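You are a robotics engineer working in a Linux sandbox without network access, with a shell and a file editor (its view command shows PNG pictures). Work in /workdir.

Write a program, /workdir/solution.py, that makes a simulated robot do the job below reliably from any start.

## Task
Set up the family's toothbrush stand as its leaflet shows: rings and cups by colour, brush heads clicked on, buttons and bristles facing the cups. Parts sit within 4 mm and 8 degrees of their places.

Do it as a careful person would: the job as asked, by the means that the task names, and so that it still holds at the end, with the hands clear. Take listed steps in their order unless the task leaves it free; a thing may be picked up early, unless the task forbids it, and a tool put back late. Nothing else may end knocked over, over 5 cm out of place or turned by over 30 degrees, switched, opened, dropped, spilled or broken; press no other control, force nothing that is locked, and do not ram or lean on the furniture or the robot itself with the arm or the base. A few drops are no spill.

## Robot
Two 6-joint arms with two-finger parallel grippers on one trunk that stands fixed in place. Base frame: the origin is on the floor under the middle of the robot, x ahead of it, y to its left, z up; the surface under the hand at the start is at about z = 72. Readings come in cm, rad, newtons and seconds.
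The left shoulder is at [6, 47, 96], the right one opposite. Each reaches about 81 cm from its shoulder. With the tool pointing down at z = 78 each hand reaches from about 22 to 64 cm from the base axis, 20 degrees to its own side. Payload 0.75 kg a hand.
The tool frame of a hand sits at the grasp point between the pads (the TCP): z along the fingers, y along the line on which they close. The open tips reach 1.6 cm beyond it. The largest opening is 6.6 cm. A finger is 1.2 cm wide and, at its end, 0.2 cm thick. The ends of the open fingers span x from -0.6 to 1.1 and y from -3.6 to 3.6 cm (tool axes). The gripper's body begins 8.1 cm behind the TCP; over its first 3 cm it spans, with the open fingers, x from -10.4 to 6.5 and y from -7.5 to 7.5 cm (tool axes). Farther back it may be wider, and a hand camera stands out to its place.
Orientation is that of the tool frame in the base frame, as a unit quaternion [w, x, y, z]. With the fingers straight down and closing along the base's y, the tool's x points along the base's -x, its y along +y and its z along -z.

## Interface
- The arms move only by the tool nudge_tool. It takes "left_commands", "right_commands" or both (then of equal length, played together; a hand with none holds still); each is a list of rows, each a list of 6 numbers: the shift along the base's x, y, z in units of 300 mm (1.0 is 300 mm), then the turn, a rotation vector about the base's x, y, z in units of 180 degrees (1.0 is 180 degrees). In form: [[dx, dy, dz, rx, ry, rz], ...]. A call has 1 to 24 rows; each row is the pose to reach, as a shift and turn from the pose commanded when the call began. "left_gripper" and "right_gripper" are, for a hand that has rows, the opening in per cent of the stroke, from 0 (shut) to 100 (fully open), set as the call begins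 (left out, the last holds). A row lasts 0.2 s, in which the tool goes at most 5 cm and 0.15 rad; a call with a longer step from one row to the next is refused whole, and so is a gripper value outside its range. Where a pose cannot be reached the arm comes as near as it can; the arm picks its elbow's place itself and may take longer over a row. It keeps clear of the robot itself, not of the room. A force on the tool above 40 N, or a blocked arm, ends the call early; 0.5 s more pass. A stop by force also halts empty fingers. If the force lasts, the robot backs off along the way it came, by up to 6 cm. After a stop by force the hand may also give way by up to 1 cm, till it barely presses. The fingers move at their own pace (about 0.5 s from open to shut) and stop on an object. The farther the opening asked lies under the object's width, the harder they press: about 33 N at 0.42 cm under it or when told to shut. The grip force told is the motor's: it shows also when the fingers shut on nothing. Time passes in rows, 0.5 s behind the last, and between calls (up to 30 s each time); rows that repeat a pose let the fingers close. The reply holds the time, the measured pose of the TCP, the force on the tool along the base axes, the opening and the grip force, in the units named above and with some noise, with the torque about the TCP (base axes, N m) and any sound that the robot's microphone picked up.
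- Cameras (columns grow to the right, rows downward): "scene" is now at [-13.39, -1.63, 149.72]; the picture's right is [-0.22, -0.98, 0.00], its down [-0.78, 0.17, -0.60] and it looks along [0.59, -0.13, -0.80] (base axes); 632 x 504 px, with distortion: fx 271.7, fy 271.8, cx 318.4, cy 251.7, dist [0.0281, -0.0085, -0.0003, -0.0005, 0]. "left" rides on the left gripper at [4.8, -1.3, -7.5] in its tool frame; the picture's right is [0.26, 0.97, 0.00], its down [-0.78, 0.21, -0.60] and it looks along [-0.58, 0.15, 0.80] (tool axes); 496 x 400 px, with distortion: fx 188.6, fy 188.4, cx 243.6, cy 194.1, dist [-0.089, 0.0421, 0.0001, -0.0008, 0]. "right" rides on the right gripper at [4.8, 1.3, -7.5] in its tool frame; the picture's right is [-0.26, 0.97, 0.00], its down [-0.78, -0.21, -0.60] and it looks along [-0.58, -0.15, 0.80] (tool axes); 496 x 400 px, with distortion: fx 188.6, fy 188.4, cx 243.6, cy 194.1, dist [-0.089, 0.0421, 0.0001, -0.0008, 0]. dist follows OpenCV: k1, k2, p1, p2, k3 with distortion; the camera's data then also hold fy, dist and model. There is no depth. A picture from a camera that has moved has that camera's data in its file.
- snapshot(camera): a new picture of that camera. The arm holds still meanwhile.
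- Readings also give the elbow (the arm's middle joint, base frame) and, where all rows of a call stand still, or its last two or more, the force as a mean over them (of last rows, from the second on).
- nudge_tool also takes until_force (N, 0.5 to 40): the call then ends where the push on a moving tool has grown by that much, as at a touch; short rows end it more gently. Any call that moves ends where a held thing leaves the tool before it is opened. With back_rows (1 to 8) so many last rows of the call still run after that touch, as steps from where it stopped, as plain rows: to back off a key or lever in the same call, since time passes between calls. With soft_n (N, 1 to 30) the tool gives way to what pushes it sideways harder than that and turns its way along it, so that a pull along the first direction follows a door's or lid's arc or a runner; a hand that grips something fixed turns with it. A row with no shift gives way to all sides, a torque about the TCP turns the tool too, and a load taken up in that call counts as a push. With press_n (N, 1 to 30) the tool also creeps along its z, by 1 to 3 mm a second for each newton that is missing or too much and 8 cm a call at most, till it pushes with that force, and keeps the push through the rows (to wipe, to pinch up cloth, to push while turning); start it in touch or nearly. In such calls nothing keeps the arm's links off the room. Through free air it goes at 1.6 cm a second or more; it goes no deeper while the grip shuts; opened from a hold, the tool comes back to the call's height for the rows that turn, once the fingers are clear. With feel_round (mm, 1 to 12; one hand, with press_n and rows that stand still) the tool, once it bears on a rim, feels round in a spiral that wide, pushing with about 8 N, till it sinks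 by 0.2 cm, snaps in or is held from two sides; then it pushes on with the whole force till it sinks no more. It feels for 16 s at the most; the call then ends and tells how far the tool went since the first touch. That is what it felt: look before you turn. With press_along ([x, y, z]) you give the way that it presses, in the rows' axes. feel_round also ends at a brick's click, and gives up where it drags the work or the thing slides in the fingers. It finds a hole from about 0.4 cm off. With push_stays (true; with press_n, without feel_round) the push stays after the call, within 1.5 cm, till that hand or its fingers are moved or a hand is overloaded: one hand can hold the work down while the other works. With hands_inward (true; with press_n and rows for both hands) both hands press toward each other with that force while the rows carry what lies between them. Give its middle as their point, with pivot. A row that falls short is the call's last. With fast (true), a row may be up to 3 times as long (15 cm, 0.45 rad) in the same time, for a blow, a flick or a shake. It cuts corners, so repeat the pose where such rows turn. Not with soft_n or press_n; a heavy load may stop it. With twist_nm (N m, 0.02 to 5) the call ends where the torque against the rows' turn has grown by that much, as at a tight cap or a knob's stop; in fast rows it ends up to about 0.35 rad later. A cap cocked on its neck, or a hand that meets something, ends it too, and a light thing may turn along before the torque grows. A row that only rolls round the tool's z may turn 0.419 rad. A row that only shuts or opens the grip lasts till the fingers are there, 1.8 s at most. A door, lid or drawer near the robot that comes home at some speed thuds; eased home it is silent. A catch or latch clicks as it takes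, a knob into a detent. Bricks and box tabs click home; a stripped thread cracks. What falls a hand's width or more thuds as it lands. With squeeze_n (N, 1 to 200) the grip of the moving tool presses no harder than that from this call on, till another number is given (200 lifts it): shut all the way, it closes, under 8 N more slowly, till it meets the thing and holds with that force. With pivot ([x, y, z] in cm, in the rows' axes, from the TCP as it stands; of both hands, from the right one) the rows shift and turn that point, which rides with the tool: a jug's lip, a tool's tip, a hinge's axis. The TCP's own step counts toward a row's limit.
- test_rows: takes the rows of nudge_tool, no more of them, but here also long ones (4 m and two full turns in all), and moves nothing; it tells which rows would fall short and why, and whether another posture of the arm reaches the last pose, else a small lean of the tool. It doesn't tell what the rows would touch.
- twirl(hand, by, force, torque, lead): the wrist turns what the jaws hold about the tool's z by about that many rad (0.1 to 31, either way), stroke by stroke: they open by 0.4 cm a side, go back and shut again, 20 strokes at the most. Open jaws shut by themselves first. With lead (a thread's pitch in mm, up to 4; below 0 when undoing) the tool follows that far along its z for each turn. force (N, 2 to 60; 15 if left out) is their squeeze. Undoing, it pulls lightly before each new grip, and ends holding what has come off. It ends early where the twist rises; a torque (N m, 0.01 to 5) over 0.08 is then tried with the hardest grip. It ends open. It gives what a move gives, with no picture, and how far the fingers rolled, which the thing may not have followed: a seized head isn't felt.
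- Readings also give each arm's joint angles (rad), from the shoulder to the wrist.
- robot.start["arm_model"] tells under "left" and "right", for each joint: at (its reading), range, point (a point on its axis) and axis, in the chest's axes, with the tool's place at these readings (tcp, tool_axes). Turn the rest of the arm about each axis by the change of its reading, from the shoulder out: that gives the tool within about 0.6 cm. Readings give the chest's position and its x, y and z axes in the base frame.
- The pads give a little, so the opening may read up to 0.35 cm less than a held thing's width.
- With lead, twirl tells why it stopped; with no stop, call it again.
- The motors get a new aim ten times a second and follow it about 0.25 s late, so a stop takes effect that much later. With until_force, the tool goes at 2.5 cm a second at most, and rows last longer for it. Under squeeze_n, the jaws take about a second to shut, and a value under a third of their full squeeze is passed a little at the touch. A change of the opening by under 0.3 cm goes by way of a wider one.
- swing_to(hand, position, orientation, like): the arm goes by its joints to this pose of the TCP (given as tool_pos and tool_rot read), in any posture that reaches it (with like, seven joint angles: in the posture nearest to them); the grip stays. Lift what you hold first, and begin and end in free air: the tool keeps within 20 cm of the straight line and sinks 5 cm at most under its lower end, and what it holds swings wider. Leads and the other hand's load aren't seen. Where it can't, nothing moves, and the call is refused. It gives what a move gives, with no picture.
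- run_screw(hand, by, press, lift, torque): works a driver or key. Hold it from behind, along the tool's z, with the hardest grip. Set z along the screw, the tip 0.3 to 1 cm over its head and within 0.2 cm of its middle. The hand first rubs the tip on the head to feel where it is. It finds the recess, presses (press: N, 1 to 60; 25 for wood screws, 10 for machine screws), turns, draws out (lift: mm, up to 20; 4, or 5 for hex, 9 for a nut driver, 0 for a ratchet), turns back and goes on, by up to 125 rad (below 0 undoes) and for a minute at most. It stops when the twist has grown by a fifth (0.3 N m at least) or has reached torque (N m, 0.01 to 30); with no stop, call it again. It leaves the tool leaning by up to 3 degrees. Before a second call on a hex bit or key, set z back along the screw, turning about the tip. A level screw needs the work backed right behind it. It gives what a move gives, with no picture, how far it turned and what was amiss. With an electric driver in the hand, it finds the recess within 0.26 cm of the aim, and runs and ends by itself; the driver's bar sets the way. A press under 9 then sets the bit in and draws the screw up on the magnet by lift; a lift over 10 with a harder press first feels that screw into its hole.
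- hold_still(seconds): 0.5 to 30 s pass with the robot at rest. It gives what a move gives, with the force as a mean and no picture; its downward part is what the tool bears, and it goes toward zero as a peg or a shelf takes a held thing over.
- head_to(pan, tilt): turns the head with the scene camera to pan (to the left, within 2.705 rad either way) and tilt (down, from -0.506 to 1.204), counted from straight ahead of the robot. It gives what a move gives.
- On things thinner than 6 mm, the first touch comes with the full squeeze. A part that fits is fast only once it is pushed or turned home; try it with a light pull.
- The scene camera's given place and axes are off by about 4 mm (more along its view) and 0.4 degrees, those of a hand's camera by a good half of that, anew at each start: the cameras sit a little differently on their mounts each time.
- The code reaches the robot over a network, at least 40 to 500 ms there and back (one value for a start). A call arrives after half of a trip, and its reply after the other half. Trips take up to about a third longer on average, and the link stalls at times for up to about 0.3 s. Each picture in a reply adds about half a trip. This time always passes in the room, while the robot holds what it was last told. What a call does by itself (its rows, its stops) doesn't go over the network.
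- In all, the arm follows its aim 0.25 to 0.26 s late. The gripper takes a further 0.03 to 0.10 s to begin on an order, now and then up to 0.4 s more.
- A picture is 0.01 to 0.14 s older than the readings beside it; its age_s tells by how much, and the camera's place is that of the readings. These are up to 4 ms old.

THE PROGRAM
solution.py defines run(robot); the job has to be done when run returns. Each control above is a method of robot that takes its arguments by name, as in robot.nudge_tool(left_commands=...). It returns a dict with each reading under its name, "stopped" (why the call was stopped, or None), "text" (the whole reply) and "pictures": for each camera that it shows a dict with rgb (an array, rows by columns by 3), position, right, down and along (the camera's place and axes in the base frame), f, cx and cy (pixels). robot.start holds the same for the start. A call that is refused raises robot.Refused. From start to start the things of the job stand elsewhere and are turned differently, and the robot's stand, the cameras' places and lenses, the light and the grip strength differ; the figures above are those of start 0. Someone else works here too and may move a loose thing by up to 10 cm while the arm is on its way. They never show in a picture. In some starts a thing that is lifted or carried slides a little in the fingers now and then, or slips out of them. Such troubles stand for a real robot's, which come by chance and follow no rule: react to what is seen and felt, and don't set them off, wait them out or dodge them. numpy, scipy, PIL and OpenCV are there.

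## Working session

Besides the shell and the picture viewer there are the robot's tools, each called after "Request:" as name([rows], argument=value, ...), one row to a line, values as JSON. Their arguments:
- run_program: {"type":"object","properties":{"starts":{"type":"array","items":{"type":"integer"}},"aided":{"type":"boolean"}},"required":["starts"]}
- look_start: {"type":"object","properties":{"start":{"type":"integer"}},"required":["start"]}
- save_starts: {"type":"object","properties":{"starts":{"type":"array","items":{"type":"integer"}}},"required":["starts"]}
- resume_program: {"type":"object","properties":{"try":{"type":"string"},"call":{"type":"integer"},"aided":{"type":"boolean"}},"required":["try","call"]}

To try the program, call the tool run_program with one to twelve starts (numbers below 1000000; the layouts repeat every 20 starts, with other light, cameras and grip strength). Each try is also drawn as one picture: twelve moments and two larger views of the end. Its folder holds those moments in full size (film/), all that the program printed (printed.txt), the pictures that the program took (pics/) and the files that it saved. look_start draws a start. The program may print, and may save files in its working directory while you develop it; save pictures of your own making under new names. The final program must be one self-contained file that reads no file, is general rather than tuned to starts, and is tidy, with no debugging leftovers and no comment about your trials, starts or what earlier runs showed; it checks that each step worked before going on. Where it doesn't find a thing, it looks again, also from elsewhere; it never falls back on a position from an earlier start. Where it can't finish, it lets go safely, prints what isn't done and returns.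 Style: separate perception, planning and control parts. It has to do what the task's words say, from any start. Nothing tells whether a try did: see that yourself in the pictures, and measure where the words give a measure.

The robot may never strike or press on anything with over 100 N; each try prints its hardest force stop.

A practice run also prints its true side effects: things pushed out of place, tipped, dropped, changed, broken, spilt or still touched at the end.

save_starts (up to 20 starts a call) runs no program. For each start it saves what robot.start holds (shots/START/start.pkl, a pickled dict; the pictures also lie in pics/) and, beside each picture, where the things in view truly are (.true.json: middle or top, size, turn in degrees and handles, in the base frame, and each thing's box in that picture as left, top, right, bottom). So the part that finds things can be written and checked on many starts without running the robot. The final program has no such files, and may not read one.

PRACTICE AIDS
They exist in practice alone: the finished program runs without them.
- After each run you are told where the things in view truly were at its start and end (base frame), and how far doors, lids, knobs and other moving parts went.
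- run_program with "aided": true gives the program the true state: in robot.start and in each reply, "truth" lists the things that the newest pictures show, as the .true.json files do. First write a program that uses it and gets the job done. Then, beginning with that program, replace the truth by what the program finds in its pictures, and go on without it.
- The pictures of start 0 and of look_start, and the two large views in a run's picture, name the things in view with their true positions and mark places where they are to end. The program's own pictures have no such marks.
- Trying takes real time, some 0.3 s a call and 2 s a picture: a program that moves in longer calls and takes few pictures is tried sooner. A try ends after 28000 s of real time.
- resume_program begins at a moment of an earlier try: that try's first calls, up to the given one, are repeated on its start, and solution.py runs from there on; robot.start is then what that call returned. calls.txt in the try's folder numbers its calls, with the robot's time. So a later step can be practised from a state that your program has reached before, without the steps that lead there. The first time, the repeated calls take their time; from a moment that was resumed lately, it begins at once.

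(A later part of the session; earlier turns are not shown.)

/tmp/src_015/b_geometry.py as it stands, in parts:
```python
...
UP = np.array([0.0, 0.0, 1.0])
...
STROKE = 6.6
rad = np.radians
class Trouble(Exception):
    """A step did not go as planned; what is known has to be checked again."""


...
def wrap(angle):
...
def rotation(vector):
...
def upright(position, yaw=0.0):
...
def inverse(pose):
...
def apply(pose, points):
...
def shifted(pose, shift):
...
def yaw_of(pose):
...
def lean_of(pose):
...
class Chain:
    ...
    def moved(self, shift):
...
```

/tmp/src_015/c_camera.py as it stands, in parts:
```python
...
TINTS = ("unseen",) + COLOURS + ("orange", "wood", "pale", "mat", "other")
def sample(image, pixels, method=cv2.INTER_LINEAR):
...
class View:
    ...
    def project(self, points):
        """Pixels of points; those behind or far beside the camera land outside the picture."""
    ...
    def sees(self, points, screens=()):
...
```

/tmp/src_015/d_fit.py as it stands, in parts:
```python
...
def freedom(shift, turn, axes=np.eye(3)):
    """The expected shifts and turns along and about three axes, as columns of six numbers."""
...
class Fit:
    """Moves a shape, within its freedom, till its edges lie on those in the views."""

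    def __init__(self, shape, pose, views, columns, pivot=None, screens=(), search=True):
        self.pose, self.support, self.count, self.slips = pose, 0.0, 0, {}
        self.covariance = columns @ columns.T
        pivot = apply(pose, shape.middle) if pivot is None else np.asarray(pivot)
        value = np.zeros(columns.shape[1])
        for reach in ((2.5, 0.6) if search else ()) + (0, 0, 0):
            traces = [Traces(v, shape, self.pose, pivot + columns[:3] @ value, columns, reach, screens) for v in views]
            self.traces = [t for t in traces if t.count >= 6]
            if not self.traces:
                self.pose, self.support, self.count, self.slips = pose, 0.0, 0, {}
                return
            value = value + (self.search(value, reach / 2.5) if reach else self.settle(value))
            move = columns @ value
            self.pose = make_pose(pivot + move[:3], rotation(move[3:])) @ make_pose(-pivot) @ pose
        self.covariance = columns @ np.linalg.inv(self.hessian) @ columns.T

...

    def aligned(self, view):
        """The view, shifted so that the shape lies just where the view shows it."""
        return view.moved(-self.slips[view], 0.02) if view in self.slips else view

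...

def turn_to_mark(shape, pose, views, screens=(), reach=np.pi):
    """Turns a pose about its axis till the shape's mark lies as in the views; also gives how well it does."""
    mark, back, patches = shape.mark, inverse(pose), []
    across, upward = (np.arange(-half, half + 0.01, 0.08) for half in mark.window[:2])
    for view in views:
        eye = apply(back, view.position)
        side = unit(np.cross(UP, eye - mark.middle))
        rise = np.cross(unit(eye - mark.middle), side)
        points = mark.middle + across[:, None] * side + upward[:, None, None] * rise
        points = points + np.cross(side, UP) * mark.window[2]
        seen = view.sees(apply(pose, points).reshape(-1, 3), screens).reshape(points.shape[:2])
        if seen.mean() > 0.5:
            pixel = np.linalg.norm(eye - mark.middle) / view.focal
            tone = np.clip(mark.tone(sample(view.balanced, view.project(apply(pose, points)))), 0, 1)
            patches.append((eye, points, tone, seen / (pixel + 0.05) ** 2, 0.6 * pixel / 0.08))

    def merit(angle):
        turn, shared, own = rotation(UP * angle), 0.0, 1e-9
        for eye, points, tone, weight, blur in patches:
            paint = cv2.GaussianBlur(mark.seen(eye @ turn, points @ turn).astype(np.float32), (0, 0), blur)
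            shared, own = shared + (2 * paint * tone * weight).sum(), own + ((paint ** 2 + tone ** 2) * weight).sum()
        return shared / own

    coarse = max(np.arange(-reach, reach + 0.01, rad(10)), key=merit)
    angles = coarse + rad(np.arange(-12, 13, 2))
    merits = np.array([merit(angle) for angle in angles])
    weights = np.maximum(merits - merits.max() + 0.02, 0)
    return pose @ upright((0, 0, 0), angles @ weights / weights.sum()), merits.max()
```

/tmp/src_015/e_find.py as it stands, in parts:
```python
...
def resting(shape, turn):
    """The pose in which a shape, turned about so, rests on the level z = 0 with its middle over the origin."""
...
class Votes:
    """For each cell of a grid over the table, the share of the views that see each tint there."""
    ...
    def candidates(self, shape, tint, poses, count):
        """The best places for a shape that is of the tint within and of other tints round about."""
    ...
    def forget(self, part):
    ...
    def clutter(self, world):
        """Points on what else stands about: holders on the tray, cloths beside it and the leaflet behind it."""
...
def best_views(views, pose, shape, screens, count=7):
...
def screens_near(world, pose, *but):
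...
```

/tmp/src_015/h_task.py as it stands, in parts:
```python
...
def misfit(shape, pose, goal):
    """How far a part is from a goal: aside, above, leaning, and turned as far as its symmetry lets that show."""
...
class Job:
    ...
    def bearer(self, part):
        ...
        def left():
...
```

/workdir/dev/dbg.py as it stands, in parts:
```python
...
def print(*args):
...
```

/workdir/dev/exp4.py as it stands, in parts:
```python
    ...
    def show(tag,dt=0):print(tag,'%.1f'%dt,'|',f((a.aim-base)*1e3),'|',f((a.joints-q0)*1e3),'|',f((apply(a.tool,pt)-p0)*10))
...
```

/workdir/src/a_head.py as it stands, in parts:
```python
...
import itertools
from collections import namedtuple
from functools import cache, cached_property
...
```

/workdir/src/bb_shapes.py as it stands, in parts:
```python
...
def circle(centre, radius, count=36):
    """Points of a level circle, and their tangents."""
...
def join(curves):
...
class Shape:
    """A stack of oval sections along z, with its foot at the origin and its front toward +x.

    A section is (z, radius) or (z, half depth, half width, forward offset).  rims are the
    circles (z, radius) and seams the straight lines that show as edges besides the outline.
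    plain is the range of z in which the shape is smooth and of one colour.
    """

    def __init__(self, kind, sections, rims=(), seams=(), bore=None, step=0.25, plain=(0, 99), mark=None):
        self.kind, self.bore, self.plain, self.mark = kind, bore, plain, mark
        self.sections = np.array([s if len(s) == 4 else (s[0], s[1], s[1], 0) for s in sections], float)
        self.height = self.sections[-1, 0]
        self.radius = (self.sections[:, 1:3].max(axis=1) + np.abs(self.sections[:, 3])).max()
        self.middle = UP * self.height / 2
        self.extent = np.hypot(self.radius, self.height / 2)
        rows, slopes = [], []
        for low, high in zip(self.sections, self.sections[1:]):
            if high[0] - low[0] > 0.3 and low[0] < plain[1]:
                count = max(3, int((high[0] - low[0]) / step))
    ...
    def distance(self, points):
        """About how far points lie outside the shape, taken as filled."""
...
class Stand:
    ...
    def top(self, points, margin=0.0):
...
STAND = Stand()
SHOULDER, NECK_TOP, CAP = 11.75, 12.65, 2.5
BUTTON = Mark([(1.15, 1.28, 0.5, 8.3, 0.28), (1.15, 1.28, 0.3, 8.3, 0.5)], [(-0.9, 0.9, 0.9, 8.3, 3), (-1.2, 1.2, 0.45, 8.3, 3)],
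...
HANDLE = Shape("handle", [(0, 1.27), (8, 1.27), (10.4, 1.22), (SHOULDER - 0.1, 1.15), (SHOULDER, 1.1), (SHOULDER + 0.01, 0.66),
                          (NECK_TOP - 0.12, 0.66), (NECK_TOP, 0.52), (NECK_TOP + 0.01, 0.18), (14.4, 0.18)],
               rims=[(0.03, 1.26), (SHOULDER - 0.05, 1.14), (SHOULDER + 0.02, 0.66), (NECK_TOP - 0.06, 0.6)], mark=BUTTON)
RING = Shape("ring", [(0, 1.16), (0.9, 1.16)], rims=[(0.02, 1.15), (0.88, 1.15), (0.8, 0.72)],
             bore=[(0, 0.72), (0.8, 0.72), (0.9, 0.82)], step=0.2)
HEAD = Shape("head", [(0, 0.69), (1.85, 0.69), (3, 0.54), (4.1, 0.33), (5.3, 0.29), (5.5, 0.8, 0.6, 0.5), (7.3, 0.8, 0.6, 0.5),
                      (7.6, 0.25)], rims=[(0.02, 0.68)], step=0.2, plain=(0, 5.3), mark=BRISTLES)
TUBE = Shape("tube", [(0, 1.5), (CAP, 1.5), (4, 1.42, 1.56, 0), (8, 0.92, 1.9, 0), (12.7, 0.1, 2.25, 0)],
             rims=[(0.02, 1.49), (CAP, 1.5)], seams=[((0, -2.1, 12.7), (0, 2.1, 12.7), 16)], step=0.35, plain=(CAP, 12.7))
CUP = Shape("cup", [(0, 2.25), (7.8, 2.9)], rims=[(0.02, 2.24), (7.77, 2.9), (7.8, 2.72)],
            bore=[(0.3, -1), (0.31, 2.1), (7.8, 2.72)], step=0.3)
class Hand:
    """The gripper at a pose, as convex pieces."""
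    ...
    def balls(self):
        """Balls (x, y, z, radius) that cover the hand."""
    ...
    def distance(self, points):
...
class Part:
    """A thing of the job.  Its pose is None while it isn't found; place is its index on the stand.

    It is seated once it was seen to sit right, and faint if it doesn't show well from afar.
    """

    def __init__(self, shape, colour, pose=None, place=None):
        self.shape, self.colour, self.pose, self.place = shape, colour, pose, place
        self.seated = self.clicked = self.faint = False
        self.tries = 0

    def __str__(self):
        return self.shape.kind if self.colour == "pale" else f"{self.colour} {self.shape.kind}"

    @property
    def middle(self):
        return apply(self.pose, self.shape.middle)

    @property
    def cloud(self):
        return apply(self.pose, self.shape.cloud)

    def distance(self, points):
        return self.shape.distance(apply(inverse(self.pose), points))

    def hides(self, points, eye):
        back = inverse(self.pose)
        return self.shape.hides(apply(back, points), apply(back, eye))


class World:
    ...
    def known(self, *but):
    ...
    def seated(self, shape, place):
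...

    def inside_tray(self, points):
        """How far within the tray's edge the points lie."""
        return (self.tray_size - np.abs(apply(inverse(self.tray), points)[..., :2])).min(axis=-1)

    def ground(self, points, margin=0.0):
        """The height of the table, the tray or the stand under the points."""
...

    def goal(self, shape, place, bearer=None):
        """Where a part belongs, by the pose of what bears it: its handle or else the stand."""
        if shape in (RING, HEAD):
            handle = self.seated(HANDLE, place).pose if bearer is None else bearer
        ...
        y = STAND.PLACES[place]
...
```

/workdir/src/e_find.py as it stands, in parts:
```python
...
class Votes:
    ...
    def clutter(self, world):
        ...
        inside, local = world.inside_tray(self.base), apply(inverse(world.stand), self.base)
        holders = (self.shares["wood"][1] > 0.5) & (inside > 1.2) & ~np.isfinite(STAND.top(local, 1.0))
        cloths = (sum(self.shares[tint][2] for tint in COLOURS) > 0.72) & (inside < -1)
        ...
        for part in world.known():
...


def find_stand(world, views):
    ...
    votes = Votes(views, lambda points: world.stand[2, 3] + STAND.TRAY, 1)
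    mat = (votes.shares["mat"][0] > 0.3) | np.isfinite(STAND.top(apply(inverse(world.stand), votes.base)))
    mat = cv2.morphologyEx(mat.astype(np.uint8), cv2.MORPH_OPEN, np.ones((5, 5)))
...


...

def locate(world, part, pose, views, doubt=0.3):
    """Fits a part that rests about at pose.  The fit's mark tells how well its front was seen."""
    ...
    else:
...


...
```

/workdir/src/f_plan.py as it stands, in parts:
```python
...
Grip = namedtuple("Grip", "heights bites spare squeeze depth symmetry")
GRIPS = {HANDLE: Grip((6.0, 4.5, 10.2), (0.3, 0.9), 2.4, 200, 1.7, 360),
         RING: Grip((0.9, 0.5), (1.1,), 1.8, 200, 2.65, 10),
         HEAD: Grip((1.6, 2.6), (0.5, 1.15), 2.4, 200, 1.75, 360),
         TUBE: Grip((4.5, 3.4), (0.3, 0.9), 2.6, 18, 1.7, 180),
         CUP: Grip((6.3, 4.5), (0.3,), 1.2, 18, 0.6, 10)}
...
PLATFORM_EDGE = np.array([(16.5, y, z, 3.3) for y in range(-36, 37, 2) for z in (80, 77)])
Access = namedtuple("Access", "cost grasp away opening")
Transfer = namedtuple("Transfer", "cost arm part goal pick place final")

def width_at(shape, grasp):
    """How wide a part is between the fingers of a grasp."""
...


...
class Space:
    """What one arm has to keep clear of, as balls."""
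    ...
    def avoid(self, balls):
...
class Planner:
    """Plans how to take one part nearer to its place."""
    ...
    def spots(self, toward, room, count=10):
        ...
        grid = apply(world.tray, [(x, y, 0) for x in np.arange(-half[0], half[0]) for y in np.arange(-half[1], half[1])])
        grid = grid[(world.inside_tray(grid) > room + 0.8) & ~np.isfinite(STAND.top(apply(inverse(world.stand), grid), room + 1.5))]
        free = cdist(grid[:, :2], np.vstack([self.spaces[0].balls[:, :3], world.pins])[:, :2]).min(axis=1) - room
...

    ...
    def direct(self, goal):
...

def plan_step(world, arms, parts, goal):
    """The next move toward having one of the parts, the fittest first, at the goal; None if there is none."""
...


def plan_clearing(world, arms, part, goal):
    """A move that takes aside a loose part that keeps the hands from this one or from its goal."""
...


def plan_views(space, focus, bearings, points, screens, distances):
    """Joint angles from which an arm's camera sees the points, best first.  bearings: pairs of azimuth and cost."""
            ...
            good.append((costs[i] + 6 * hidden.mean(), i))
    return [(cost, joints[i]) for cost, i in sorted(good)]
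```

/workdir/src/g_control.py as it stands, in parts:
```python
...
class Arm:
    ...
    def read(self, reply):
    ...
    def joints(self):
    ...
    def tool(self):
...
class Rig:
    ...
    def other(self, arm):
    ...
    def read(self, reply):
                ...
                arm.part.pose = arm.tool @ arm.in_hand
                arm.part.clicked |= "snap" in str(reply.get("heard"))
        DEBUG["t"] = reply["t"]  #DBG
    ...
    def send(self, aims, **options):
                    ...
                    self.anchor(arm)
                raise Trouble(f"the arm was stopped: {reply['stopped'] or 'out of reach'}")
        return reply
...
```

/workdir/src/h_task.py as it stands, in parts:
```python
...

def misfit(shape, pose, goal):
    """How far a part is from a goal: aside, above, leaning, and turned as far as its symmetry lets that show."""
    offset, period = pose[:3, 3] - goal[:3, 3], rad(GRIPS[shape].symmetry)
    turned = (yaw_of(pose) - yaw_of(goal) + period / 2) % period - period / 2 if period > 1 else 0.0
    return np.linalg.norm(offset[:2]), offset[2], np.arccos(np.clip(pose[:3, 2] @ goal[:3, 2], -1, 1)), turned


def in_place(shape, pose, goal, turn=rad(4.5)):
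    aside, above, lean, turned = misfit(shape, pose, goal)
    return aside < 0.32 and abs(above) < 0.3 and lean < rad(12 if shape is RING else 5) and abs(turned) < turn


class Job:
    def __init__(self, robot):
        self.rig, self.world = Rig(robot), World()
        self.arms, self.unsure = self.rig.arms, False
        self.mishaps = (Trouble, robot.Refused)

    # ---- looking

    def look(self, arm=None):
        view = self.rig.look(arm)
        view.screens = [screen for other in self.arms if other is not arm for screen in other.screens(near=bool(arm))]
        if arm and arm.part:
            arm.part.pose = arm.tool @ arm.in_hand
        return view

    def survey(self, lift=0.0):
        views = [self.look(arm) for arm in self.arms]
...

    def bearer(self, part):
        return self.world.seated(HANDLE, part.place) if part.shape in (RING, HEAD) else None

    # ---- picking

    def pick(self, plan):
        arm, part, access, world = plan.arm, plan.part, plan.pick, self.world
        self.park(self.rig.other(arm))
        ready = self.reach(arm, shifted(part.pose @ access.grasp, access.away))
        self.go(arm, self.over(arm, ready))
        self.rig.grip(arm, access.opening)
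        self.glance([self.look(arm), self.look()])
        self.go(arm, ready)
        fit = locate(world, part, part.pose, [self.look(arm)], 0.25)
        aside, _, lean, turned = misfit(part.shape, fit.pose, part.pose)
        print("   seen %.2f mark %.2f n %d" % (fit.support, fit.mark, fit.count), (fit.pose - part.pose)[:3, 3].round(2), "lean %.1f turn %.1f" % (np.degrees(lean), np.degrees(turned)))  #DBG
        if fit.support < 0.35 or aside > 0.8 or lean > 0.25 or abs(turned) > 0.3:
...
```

View /workdir/start0/pics/000_scene.png

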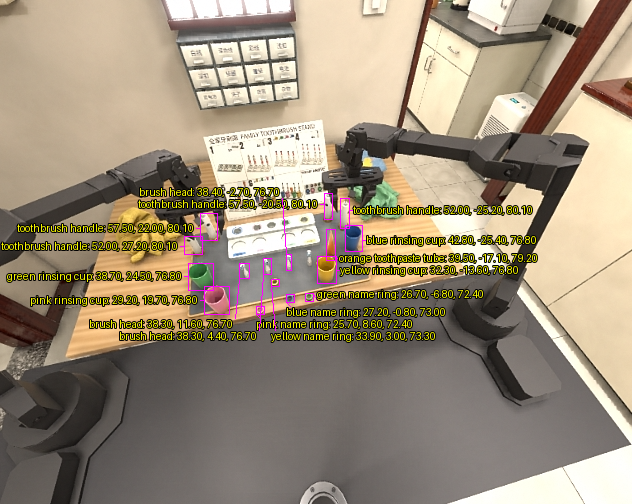

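```bash
cd /workdir; python3 - <<'EOF'
import re
def sub(path, old, new, count=1):
    s=open(path).read()
    assert s.count(old)>=1, (path, old)
    open(path,'w').write(s.replace(old,new) if count==0 else s.replace(old,new,count))

# ---- geometry
sub('src/b_geometry.py','''    """A step did not go as planned; what is known has to be checked again."""
''','''    """A step did not go as planned."""


class Doubt(Trouble):
    """Things may not be where they are thought to be."""
''')
sub('src/a_head.py','from collections import namedtuple','from collections import Counter, namedtuple')

# ---- shapes / world
sub('src/bb_shapes.py','SHOULDER, NECK_TOP, CAP = 11.75, 12.65, 2.5','SHOULDER, NECK_TOP, CLICK, CAP = 11.75, 12.65, 0.5, 2.5')
sub('src/bb_shapes.py','''    It is seated once it was seen to sit right, and faint if it doesn't show well from afar.''','''    It is seated once it was seen to sit in its place, and faint if a mere glance can't tell that it is there.''')
sub('src/bb_shapes.py','''        self.tries = 0
''','')
s=open('src/bb_shapes.py').read()
i=s.index('    def goal(self, shape, place, bearer=None):')
s=s[:i]+'''    def goal(self, part, place=None, bearer=None):
        """Where a part comes to rest, by the pose of what bears it: its handle or else the stand."""
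        place = part.place if place is None else place
        if part.shape in (RING, HEAD):
            handle = self.seated(HANDLE, place).pose if bearer is None else bearer
            level = SHOULDER if part.shape is RING else NECK_TOP + CLICK * (not part.clicked)
            return upright(apply(handle, UP * level), yaw_of(self.stand) + np.pi)
        y = STAND.PLACES[place]
        foot = {HANDLE: (0, y, STAND.SOCKET_FLOOR), TUBE: (0, 0, STAND.SOCKET_FLOOR), CUP: (STAND.WELLS, y, STAND.WELL_FLOOR)}
        return (self.stand if bearer is None else bearer) @ upright(foot[part.shape], np.pi)
'''
s=s.replace('''    def inside_tray(self, points):''','''    def bearer(self, part):
        """The handle that a ring or a head goes on."""
        return self.seated(HANDLE, part.place) if part.shape in (RING, HEAD) else None

    def has_place(self, shape, place):
        return place is not None and (shape not in (RING, HEAD) or self.seated(HANDLE, place) is not None)

    def stack(self, part):
        """A part and the seated parts that make one brush with it, from the bottom up."""
        shapes = (HANDLE, RING, HEAD) if part.shape in (HANDLE, RING, HEAD) else (part.shape,)
        return list(filter(None, (part if shape is part.shape else self.seated(shape, part.place) for shape in shapes)))

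    def on_stand(self, points, margin=0.0):
        return np.isfinite(STAND.top(apply(inverse(self.stand), points), margin))

    def inside_tray(self, points):''')
s=s.replace('''    plain is the range of z in which the shape is smooth and of one colour.
    """

    def __init__(self, kind, sections, rims=(), seams=(), bore=None, step=0.25, plain=(0, 99), mark=None):
        self.kind, self.bore, self.plain, self.mark = kind, bore, plain, mark
''','''    plain is the range of z in which the shape is smooth and of one colour.
    """

    def __init__(self, kind, sections, rims=(), seams=(), bore=None, step=0.25, plain=(0, 99), mark=None):
        self.kind, self.bore, self.plain, self.mark = kind, bore, plain, mark
''')
open('src/bb_shapes.py','w').write(s)

# ---- fit
s=open('src/d_fit.py').read()
i=s.index('    def merit(angle):')
s=s[:i]+'''    def merit(angle, shares):
        turn, shared, own = rotation(UP * angle), 0.0, 1e-9
        for (eye, points, tone, weight, blur), share in zip(patches, shares):
            paint = cv2.GaussianBlur(mark.seen(eye @ turn, points @ turn).astype(np.float32), (0, 0), blur)
            shared += share * (2 * paint * tone * weight).sum()
            own += share * ((paint ** 2 + tone ** 2) * weight).sum()
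        return shared / own

    coarse = max(np.arange(-reach, reach + 0.01, rad(10)), key=lambda angle: merit(angle, np.ones(len(patches))))
    facing = [np.exp(-(wrap(np.arctan2(eye[1], eye[0]) - coarse) / rad(30)) ** 2) + 0.02 for eye, *_ in patches]
    angles = coarse + rad(np.arange(-16, 17, 2))
    merits = np.array([merit(angle, facing) for angle in angles])
    weights = np.maximum(merits - merits.max() + 0.02, 0)
    return pose @ upright((0, 0, 0), angles @ weights / weights.sum()), merits.max()
'''
s=s.replace('''    """Turns a pose about its axis till the shape's mark lies as in the views; also gives how well it does."""''','''    """Turns a pose about its axis till the shape's mark lies as in the views; also gives how well it does.

    The views that face the mark tell the turn most finely, and count most.
    """''')
s=s.replace('''def turn_to_mark(''','''def patient_fit(shape, pose, views, columns, **options):
    """A fit within the expected freedom or, where that does poorly, within a much wider one."""
    fit = Fit(shape, pose, views, columns, **options)
    wide = Fit(shape, pose, views, 3 * columns, **options) if fit.support < 0.45 else fit
    return wide if wide.support > fit.support + 0.05 else fit


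def turn_to_mark(''')
s=s.replace("self.pose, self.support, self.count, self.slips = pose, 0.0, 0, {}\n        self.covariance","self.pose, self.support, self.count, self.slips, self.mark = pose, 0.0, 0, {}, 0.0\n        self.covariance")
s=s.replace('''    def aligned(self, view):''','''    @property
    def merit(self):
        return self.support + 0.2 * self.mark

    def aligned(self, view):''')
s=s.replace('''    """Moves a shape, within its freedom, till its edges lie on those in the views."""''','''    """Moves a shape, within its freedom, till its edges lie on those in the views.

    support tells how well they then do, and mark how well the shape's front was seen.
    """''')
open('src/d_fit.py','w').write(s)

# ---- find
s=open('src/e_find.py').read()
i=s.index('def locate(world, part')
s=s[:i]+'''def find_front(fit, shape, views, screens):
    """Turns a fit to the shape's mark, if the views show it."""
    if shape.mark and fit.count:
        turned, fit.mark = turn_to_mark(shape, fit.pose, [fit.aligned(view) for view in views], screens)
        if fit.mark > 0.3:
            fit.pose = turned
    return fit


def locate(world, part, pose, views, doubt=0.3, front=True):
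    """Fits a part that rests about at pose."""
    shape, screens = part.shape, screens_near(world, pose, part)
    views = best_views(views, pose, shape, screens)
    level = lean_of(pose) < 0.06 and (part.seated or not world.on_stand(pose[:3, 3], shape.radius))
    if shape is RING:
        level &= abs(world.inside_tray(pose[:3, 3])) > 1.5
        columns = freedom((doubt, doubt, 0.06 if level else doubt), np.array([1, 1, 0]) * (0.01 if level else 0.6 * doubt), pose[:3, :3])
    elif level:
        columns = freedom((doubt, doubt, 0.06), (0.008, 0.008, 0.8 * doubt * (shape is TUBE and front)))
    else:
        columns = freedom(doubt, 0.3 * doubt * np.array([1, 1, 2 * (shape is TUBE and front)]), pose[:3, :3])
    fit = Fit(shape, pose, views, columns, screens=screens)
    return find_front(fit, shape, views, screens) if front else fit


def locate_held(world, part, tool, views):
    """Fits a part between the fingers, where it may have slid along the pads or swung about their axis."""
    columns = freedom((0.35, 0.08, 0.35), (0.012, 0.12 if len(views) > 1 else 0.04, 0.012), tool[:3, :3])
    if part.shape is TUBE and len(views) > 1:
        columns = np.c_[columns, np.r_[0, 0, 0, 0.1 * part.pose[:3, 2]]]
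    return patient_fit(part.shape, part.pose, views, columns, pivot=apply(tool, (0.3, 0, 0.6)),
                       screens=screens_near(world, part.pose, part))


def locate_goal(world, part, views):
    """Where the part's place is by these views, and the views aligned on what bears it."""
    handle, goal = world.bearer(part), world.goal(part)
    if handle:
        fit = Fit(HANDLE, handle.pose, views, freedom(0.25, (0.008, 0.008, 0)), screens=screens_near(world, goal, handle))
    else:
        fit = Fit(STAND, world.stand, views, freedom(0.25, (0, 0, 0.006)), pivot=goal[:3, 3], screens=screens_near(world, goal))
    print("   goal fit %.2f n %d spread %.2f" % (fit.support, fit.count, fit.spread), (world.goal(part, bearer=fit.pose) - goal)[:3, 3].round(2), [s.round(2) for s in fit.slips.values()])  #DBG
    if fit.support < 0.25:
        return goal, views
    return world.goal(part, bearer=fit.pose), [fit.aligned(view) for view in views]


def locate_seated(world, part, views):
    """Fits a part that should sit in its place; its pose is told as it lies to what bears it."""
    goal, views = locate_goal(world, part, [view.moved(np.zeros(3), 0.2) for view in views])
    screens = screens_near(world, goal, part)
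    columns = freedom(0.2, (0.1, 0.1, 0) if part.shape is RING else (0.02, 0.02, 0.1 * (part.shape is TUBE)))
    fit = patient_fit(part.shape, upright(goal[:3, 3], yaw_of(part.pose)), views, columns, screens=screens)
    find_front(fit, part.shape, views, screens)
    fit.pose = shifted(fit.pose, (world.goal(part) - goal)[:3, 3])
    return fit


def presence(world, part, view):
    """The share of a part's outline that a view shows in the part's tint; None if the view can't tell."""
    shape = part.shape
    cloud = shape.cloud[(shape.cloud[:, 2] >= shape.plain[0]) & (shape.cloud[:, 2] <= min(shape.plain[1], SHOULDER))]
    points = apply(part.pose, cloud[::max(1, len(cloud) // 60)])
    seen = view.sees(points, [world] + world.known(part))
    if seen.mean() < 0.6 or np.linalg.norm(view.position - part.middle) > view.focal * shape.radius / (6 if view.eye.chain else 1.8):
        return None
    tinted = cv2.dilate((view.tints == TINTS.index(part.colour)).astype(np.uint8), np.ones((3, 3)))
    return sample(tinted, view.project(points[seen]), cv2.INTER_NEAREST).mean()


def gone(world, views):
    """The loose parts that these views should show and don't."""
    shares = {part: [share for view in views if (share := presence(world, part, view)) is not None]
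              for part in world.known() if not part.seated and not part.faint}
    if any(s and min(s) < 0.5 for s in shares.values()): print("   presence", " ".join("%s%s:%s" % (p.shape.kind[:2], p.colour[0].upper() * (p.colour != "pale"), "/".join("%.0f" % (x * 10) for x in s)) for p, s in shares.items() if s and min(s) < 0.5))  #DBG
    return [part for part, seen in shares.items() if seen and max(seen) < 0.25]


def standing_poses(shape):
    return [upright((0, 0, 0), rad(yaw)) for yaw in (range(0, 180, 20) if shape is TUBE else [0])]


def lying_poses(shape):
    return [resting(shape, rotation(UP * rad(yaw)) @ rotation([0, np.pi / 2, 0])) for yaw in range(0, 360, 15)]


def apart(world, part, pose):
    """Whether no other part is known to be where this one would be."""
    return all(other.distance(apply(pose, part.shape.middle)) > 0 for other in world.known(part) if other is not world.bearer(part))


def find_standing(world, part, votes, views):
    """The pose of a part that plainly stands on the tray or the table, or None."""
    for score, pose in votes.candidates(part.shape, part.colour, standing_poses(part.shape), 6):
        if score > 0.15 and not world.on_stand(pose[:3, 3]):
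            fit = locate(world, part, pose, views)
            print("  cand", part, "%.2f sup %.2f mark %.2f n %d" % (score, fit.support, fit.mark, fit.count), fit.pose[:3, 3].round(1))  #DBG
            if fit.merit > 0.45 and apart(world, part, fit.pose):
                return fit.pose
    return None


def find_anyhow(world, part, votes, views):
    """The likeliest pose of a part that may stand, lie or have dropped into its place, or None."""
    options = (votes.candidates(part.shape, part.colour, standing_poses(part.shape), 4)
               + votes.candidates(part.shape, part.colour, lying_poses(part.shape), 10))
    if world.has_place(part.shape, part.place):
        options.append((0.3, world.goal(part)))
    best = (0, None)
    for score, pose in options:
        if score > 0.15:
            fit = locate(world, part, pose, views)
            print("  more", part, "%.2f sup %.2f mark %.2f n %d lean %.0f" % (score, fit.support, fit.mark, fit.count, np.degrees(lean_of(fit.pose))), fit.pose[:3, 3].round(1))  #DBG
            likely = fit.merit > 0.45 or score > 0.4 and fit.support > 0.33 and not world.on_stand(pose[:3, 3])
            if likely and fit.merit + score / 2 > best[0] and apart(world, part, fit.pose):
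                best = fit.merit + score / 2, fit.pose
    return best[1]


def find_parts(world, views):
    """Finds each loose part anew where it was or else anywhere, and notes what else is about."""
    for part in world.known():
        if not part.seated:
            fit = locate(world, part, part.pose, views)
            part.pose = fit.pose if fit.merit > 0.42 else None
    votes = Votes(views, lambda points: world.ground(points) + Votes.CELL, 34)
    for part in world.known():
        votes.forget(part)
    for find, shape in itertools.product((find_standing, find_anyhow), (CUP, TUBE, HANDLE, HEAD, RING)):
        for part in world.parts:
            if part.shape is shape and part.pose is None:
                part.pose = find(world, part, votes, views)
                if part.pose is not None:
                    votes.forget(part)
    world.clutter = votes.clutter(world)
'''
s=s.replace("holders = (self.shares[\"wood\"][1] > 0.5) & (inside > 1.2) & ~np.isfinite(STAND.top(local, 1.0))","holders = (self.shares[\"wood\"][1] > 0.5) & (inside > 1.2) & ~world.on_stand(self.base, 1.0)")
s=s.replace("mat = (votes.shares[\"mat\"][0] > 0.3) | np.isfinite(STAND.top(apply(inverse(world.stand), votes.base)))","mat = (votes.shares[\"mat\"][0] > 0.3) | world.on_stand(votes.base)")
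open('src/e_find.py','w').write(s)

# ---- plan
s=open('src/f_plan.py').read()
s=s.replace("HEAD: Grip((1.6, 2.6), (0.5, 1.15), 2.4, 200, 1.75, 360)","HEAD: Grip((1.6, 2.6), (0.5, 1.15), 2.4, 200, 1.25, 360)")
s=s.replace("& ~np.isfinite(STAND.top(apply(inverse(world.stand), grid), room + 1.5))]","& ~world.on_stand(grid, room + 1.5)]")
s=s.replace('''def width_at(shape, grasp):''','''def misfit(shape, pose, goal):
    """How far a part is from a goal: aside, above, leaning, and turned as far as its symmetry lets that show."""
    offset, period = pose[:3, 3] - goal[:3, 3], rad(GRIPS[shape].symmetry)
    turned = (yaw_of(inverse(goal) @ pose) + period / 2) % period - period / 2 if period > 1 else 0.0
    return Misfit(np.linalg.norm(offset[:2]), offset[2], np.arccos(np.clip(pose[:3, 2] @ goal[:3, 2], -1, 1)), turned)


def sits(shape, pose, goal):
    miss = misfit(shape, pose, goal)
    return miss.aside < 0.35 and abs(miss.above) < (0.6 if shape is HEAD else 0.35) and miss.lean < rad(12 if shape is RING else 5)


def turn_needed(world, part):
    """By how much a seated part has to be turned in its place.  A handle and the head clicked on it turn as one."""
    brush = [p for p in world.stack(part) if p.shape.mark]
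    together = brush if part in brush and any(p.clicked for p in brush) else [part]
    turns = np.array([misfit(p.shape, p.pose, world.goal(p)).turned for p in together])
    return -turns.mean() if np.abs(turns).max() > rad(4.5) and abs(turns.mean()) > rad(2) else 0.0


def tool_for(arm, goal, near):
    """The tool pose that has the held part at the goal, turned as near to the tool pose near as symmetry allows."""
    now = near @ arm.in_hand
    yaw = yaw_of(inverse(goal) @ now) - misfit(arm.part.shape, now, goal).turned
    return goal @ upright((0, 0, 0), yaw) @ inverse(arm.in_hand)


def width_at(shape, grasp):''')
s=s.replace('''Access = namedtuple(''','''Misfit = namedtuple("Misfit", "aside above lean turned")
Access = namedtuple(''')
s=s.replace('''def plan_step(world, arms, parts, goal):''','''def candidates(world, shape, place):
    """The parts that may go to a place, the fittest first: of like parts, those further left go further left."""
    loose = sorted((p for p in world.known() if p.shape is shape and not p.seated and (p.colour == "pale" or p.place == place)),
                   key=lambda p: -p.middle[1])
    rank = sum(not world.seated(shape, i) for i in range(place))
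    return sorted(loose, key=lambda p: -1 if p.place == place else abs(loose.index(p) - rank))


def plan_step(world, arms, parts, goal):''')
s=s.replace('''def plan_clearing(''','''def plan_turn(world, arms, part, turn):
    """A grasp with which a seated part can be turned in its place, by a share of the turn if not by all of it."""
    planner = Planner(world, arms, part)
    shares = (share for share in (1, 0.5, 0.25) if share == 1 or abs(turn * share) > 0.2)
    return next(filter(None, (planner.direct(part.pose @ upright((0, 0, 0), turn * share)) for share in shares)), None)


def plan_clearing(''')
s=s.replace('''    return [(cost, joints[i]) for cost, i in sorted(good)]
''','''    return [(cost, joints[i]) for cost, i in sorted(good)[:3]]


def plan_watch(world, arm, other, goal):
    """The other arm's space, and where its camera sees from the side how the part that this arm holds meets its place."""
    part, space = arm.part, Space(world, other, arm)
    space.avoid(np.c_[part.cloud, np.zeros(len(part.cloud))][::8])
    space.avoid(Hand(tool_for(arm, goal, arm.tool), STROKE).balls())
    focus = goal[:3, 3] + UP * GRIPS[part.shape].depth
    toward = apply(arm.tool, arm.eye.seat[:3, 3]) - focus
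    bearings = [(np.arctan2(toward[1], toward[0]) + turn, 4 * (1 - abs(np.sin(turn)))) for turn in rad(np.arange(-150, 151, 15))]
    points = np.vstack([circle(focus + UP * z, part.shape.radius, 8)[0] for z in (0.1, 1.2)])
    screens = [Hand(arm.tool, arm.opening)] + world.known(part, world.bearer(part))
    return space, plan_views(space, focus, bearings, points, screens, (14, 17, 21, 26, 33))


def plan_front_view(world, arm, parts, side):
    """Where an arm's camera sees the fronts of parts on the stand, from a little to one side."""
    points = np.array([apply(part.pose, (part.shape.mark or part.shape).middle) for part in parts])
    bearings = [(yaw_of(world.stand) + np.pi + side * rad(12 + off), (off / 10) ** 2) for off in (0, -8, 8, 16, -16, 24, -24)]
    distances = np.array([14, 17, 21, 26]) + 0.2 * np.ptp(points[:, 2])
    return plan_views(Space(world, arm), points.mean(axis=0), bearings, points, world.known(*parts), distances)
''')
open('src/f_plan.py','w').write(s)

s=open('src/g_control.py').read()
s=s.replace('''arm.part.clicked |= "snap" in str(reply.get("heard"))''','''arm.part.clicked |= arm.part.shape is HEAD and "snap" in str(reply.get("heard"))''')
s=s.replace('''raise Trouble(f"the arm was stopped''','''raise Doubt(f"the arm was stopped''')
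open('src/g_control.py','w').write(s)
EOF
grep -n "def plan_watch" -A14 /tmp/src_015/f_plan.py; grep -h "SOUND" runs/015_*/log.txt | sort | uniq -c; grep -h presence runs/015_start7/log.txt | head -20
```

```text
295:def plan_watch(space, focus, azimuth, points, screens):
296-    """Joint angles from which an arm's camera sees the points, about square to a view from that azimuth; best first."""
297-    seat, options = space.arm.eye.seat, []
298-    for turn, distance, elevation in itertools.product(range(-150, 151, 10), (14, 17, 21, 26, 33), (15, 27, 40)):
299-        heading = azimuth + rad(turn) + np.pi
300-        eye = focus + distance * (rotation(UP * heading) @ [-np.cos(rad(elevation)), 0, np.sin(rad(elevation))])
301-        axes = hand_turn(heading, rad(76 - elevation))
302-        cost = distance / 6 + 4 * (1 - abs(np.sin(rad(turn)))) + ((elevation - 25) / 20) ** 2
303-        options.append((cost, make_pose(eye - axes @ seat[:3, 3], axes), eye))
304-    joints = space.chain.solve(np.array([tool for _, tool, _ in options]))
305-    costs = space.chain.strain(joints) / 3 + [cost for cost, _, _ in options]
306-    good = []
307-    for i in np.argsort(costs)[:np.isfinite(costs).sum()]:
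308-        if len(good) < 15 and space.gap(joints[i], STROKE) > 1.0:
309-            hidden = np.any([screen.hides(points, options[i][2]) for screen in screens], axis=0)
   presence riB:2 riY:5
   presence riB:2
   presence riB:2 riY:6
   presence riB:2 riY:5
   presence riB:2 riY:5
   presence riB:2
   presence riB:2
   presence riB:1 riY:6
   presence riB:2 riY:6
   presence riB:2 riY:6
   presence riB:2
   presence riB:2 riY:6
   presence riB:1 riY:5
   presence riB:2 riY:6
   presence riB:2 riY:6
   presence riB:8/2 riY:6
   presence riB:5 riY:9/5
   presence riB:2
   presence riB:2
   presence riB:2
```

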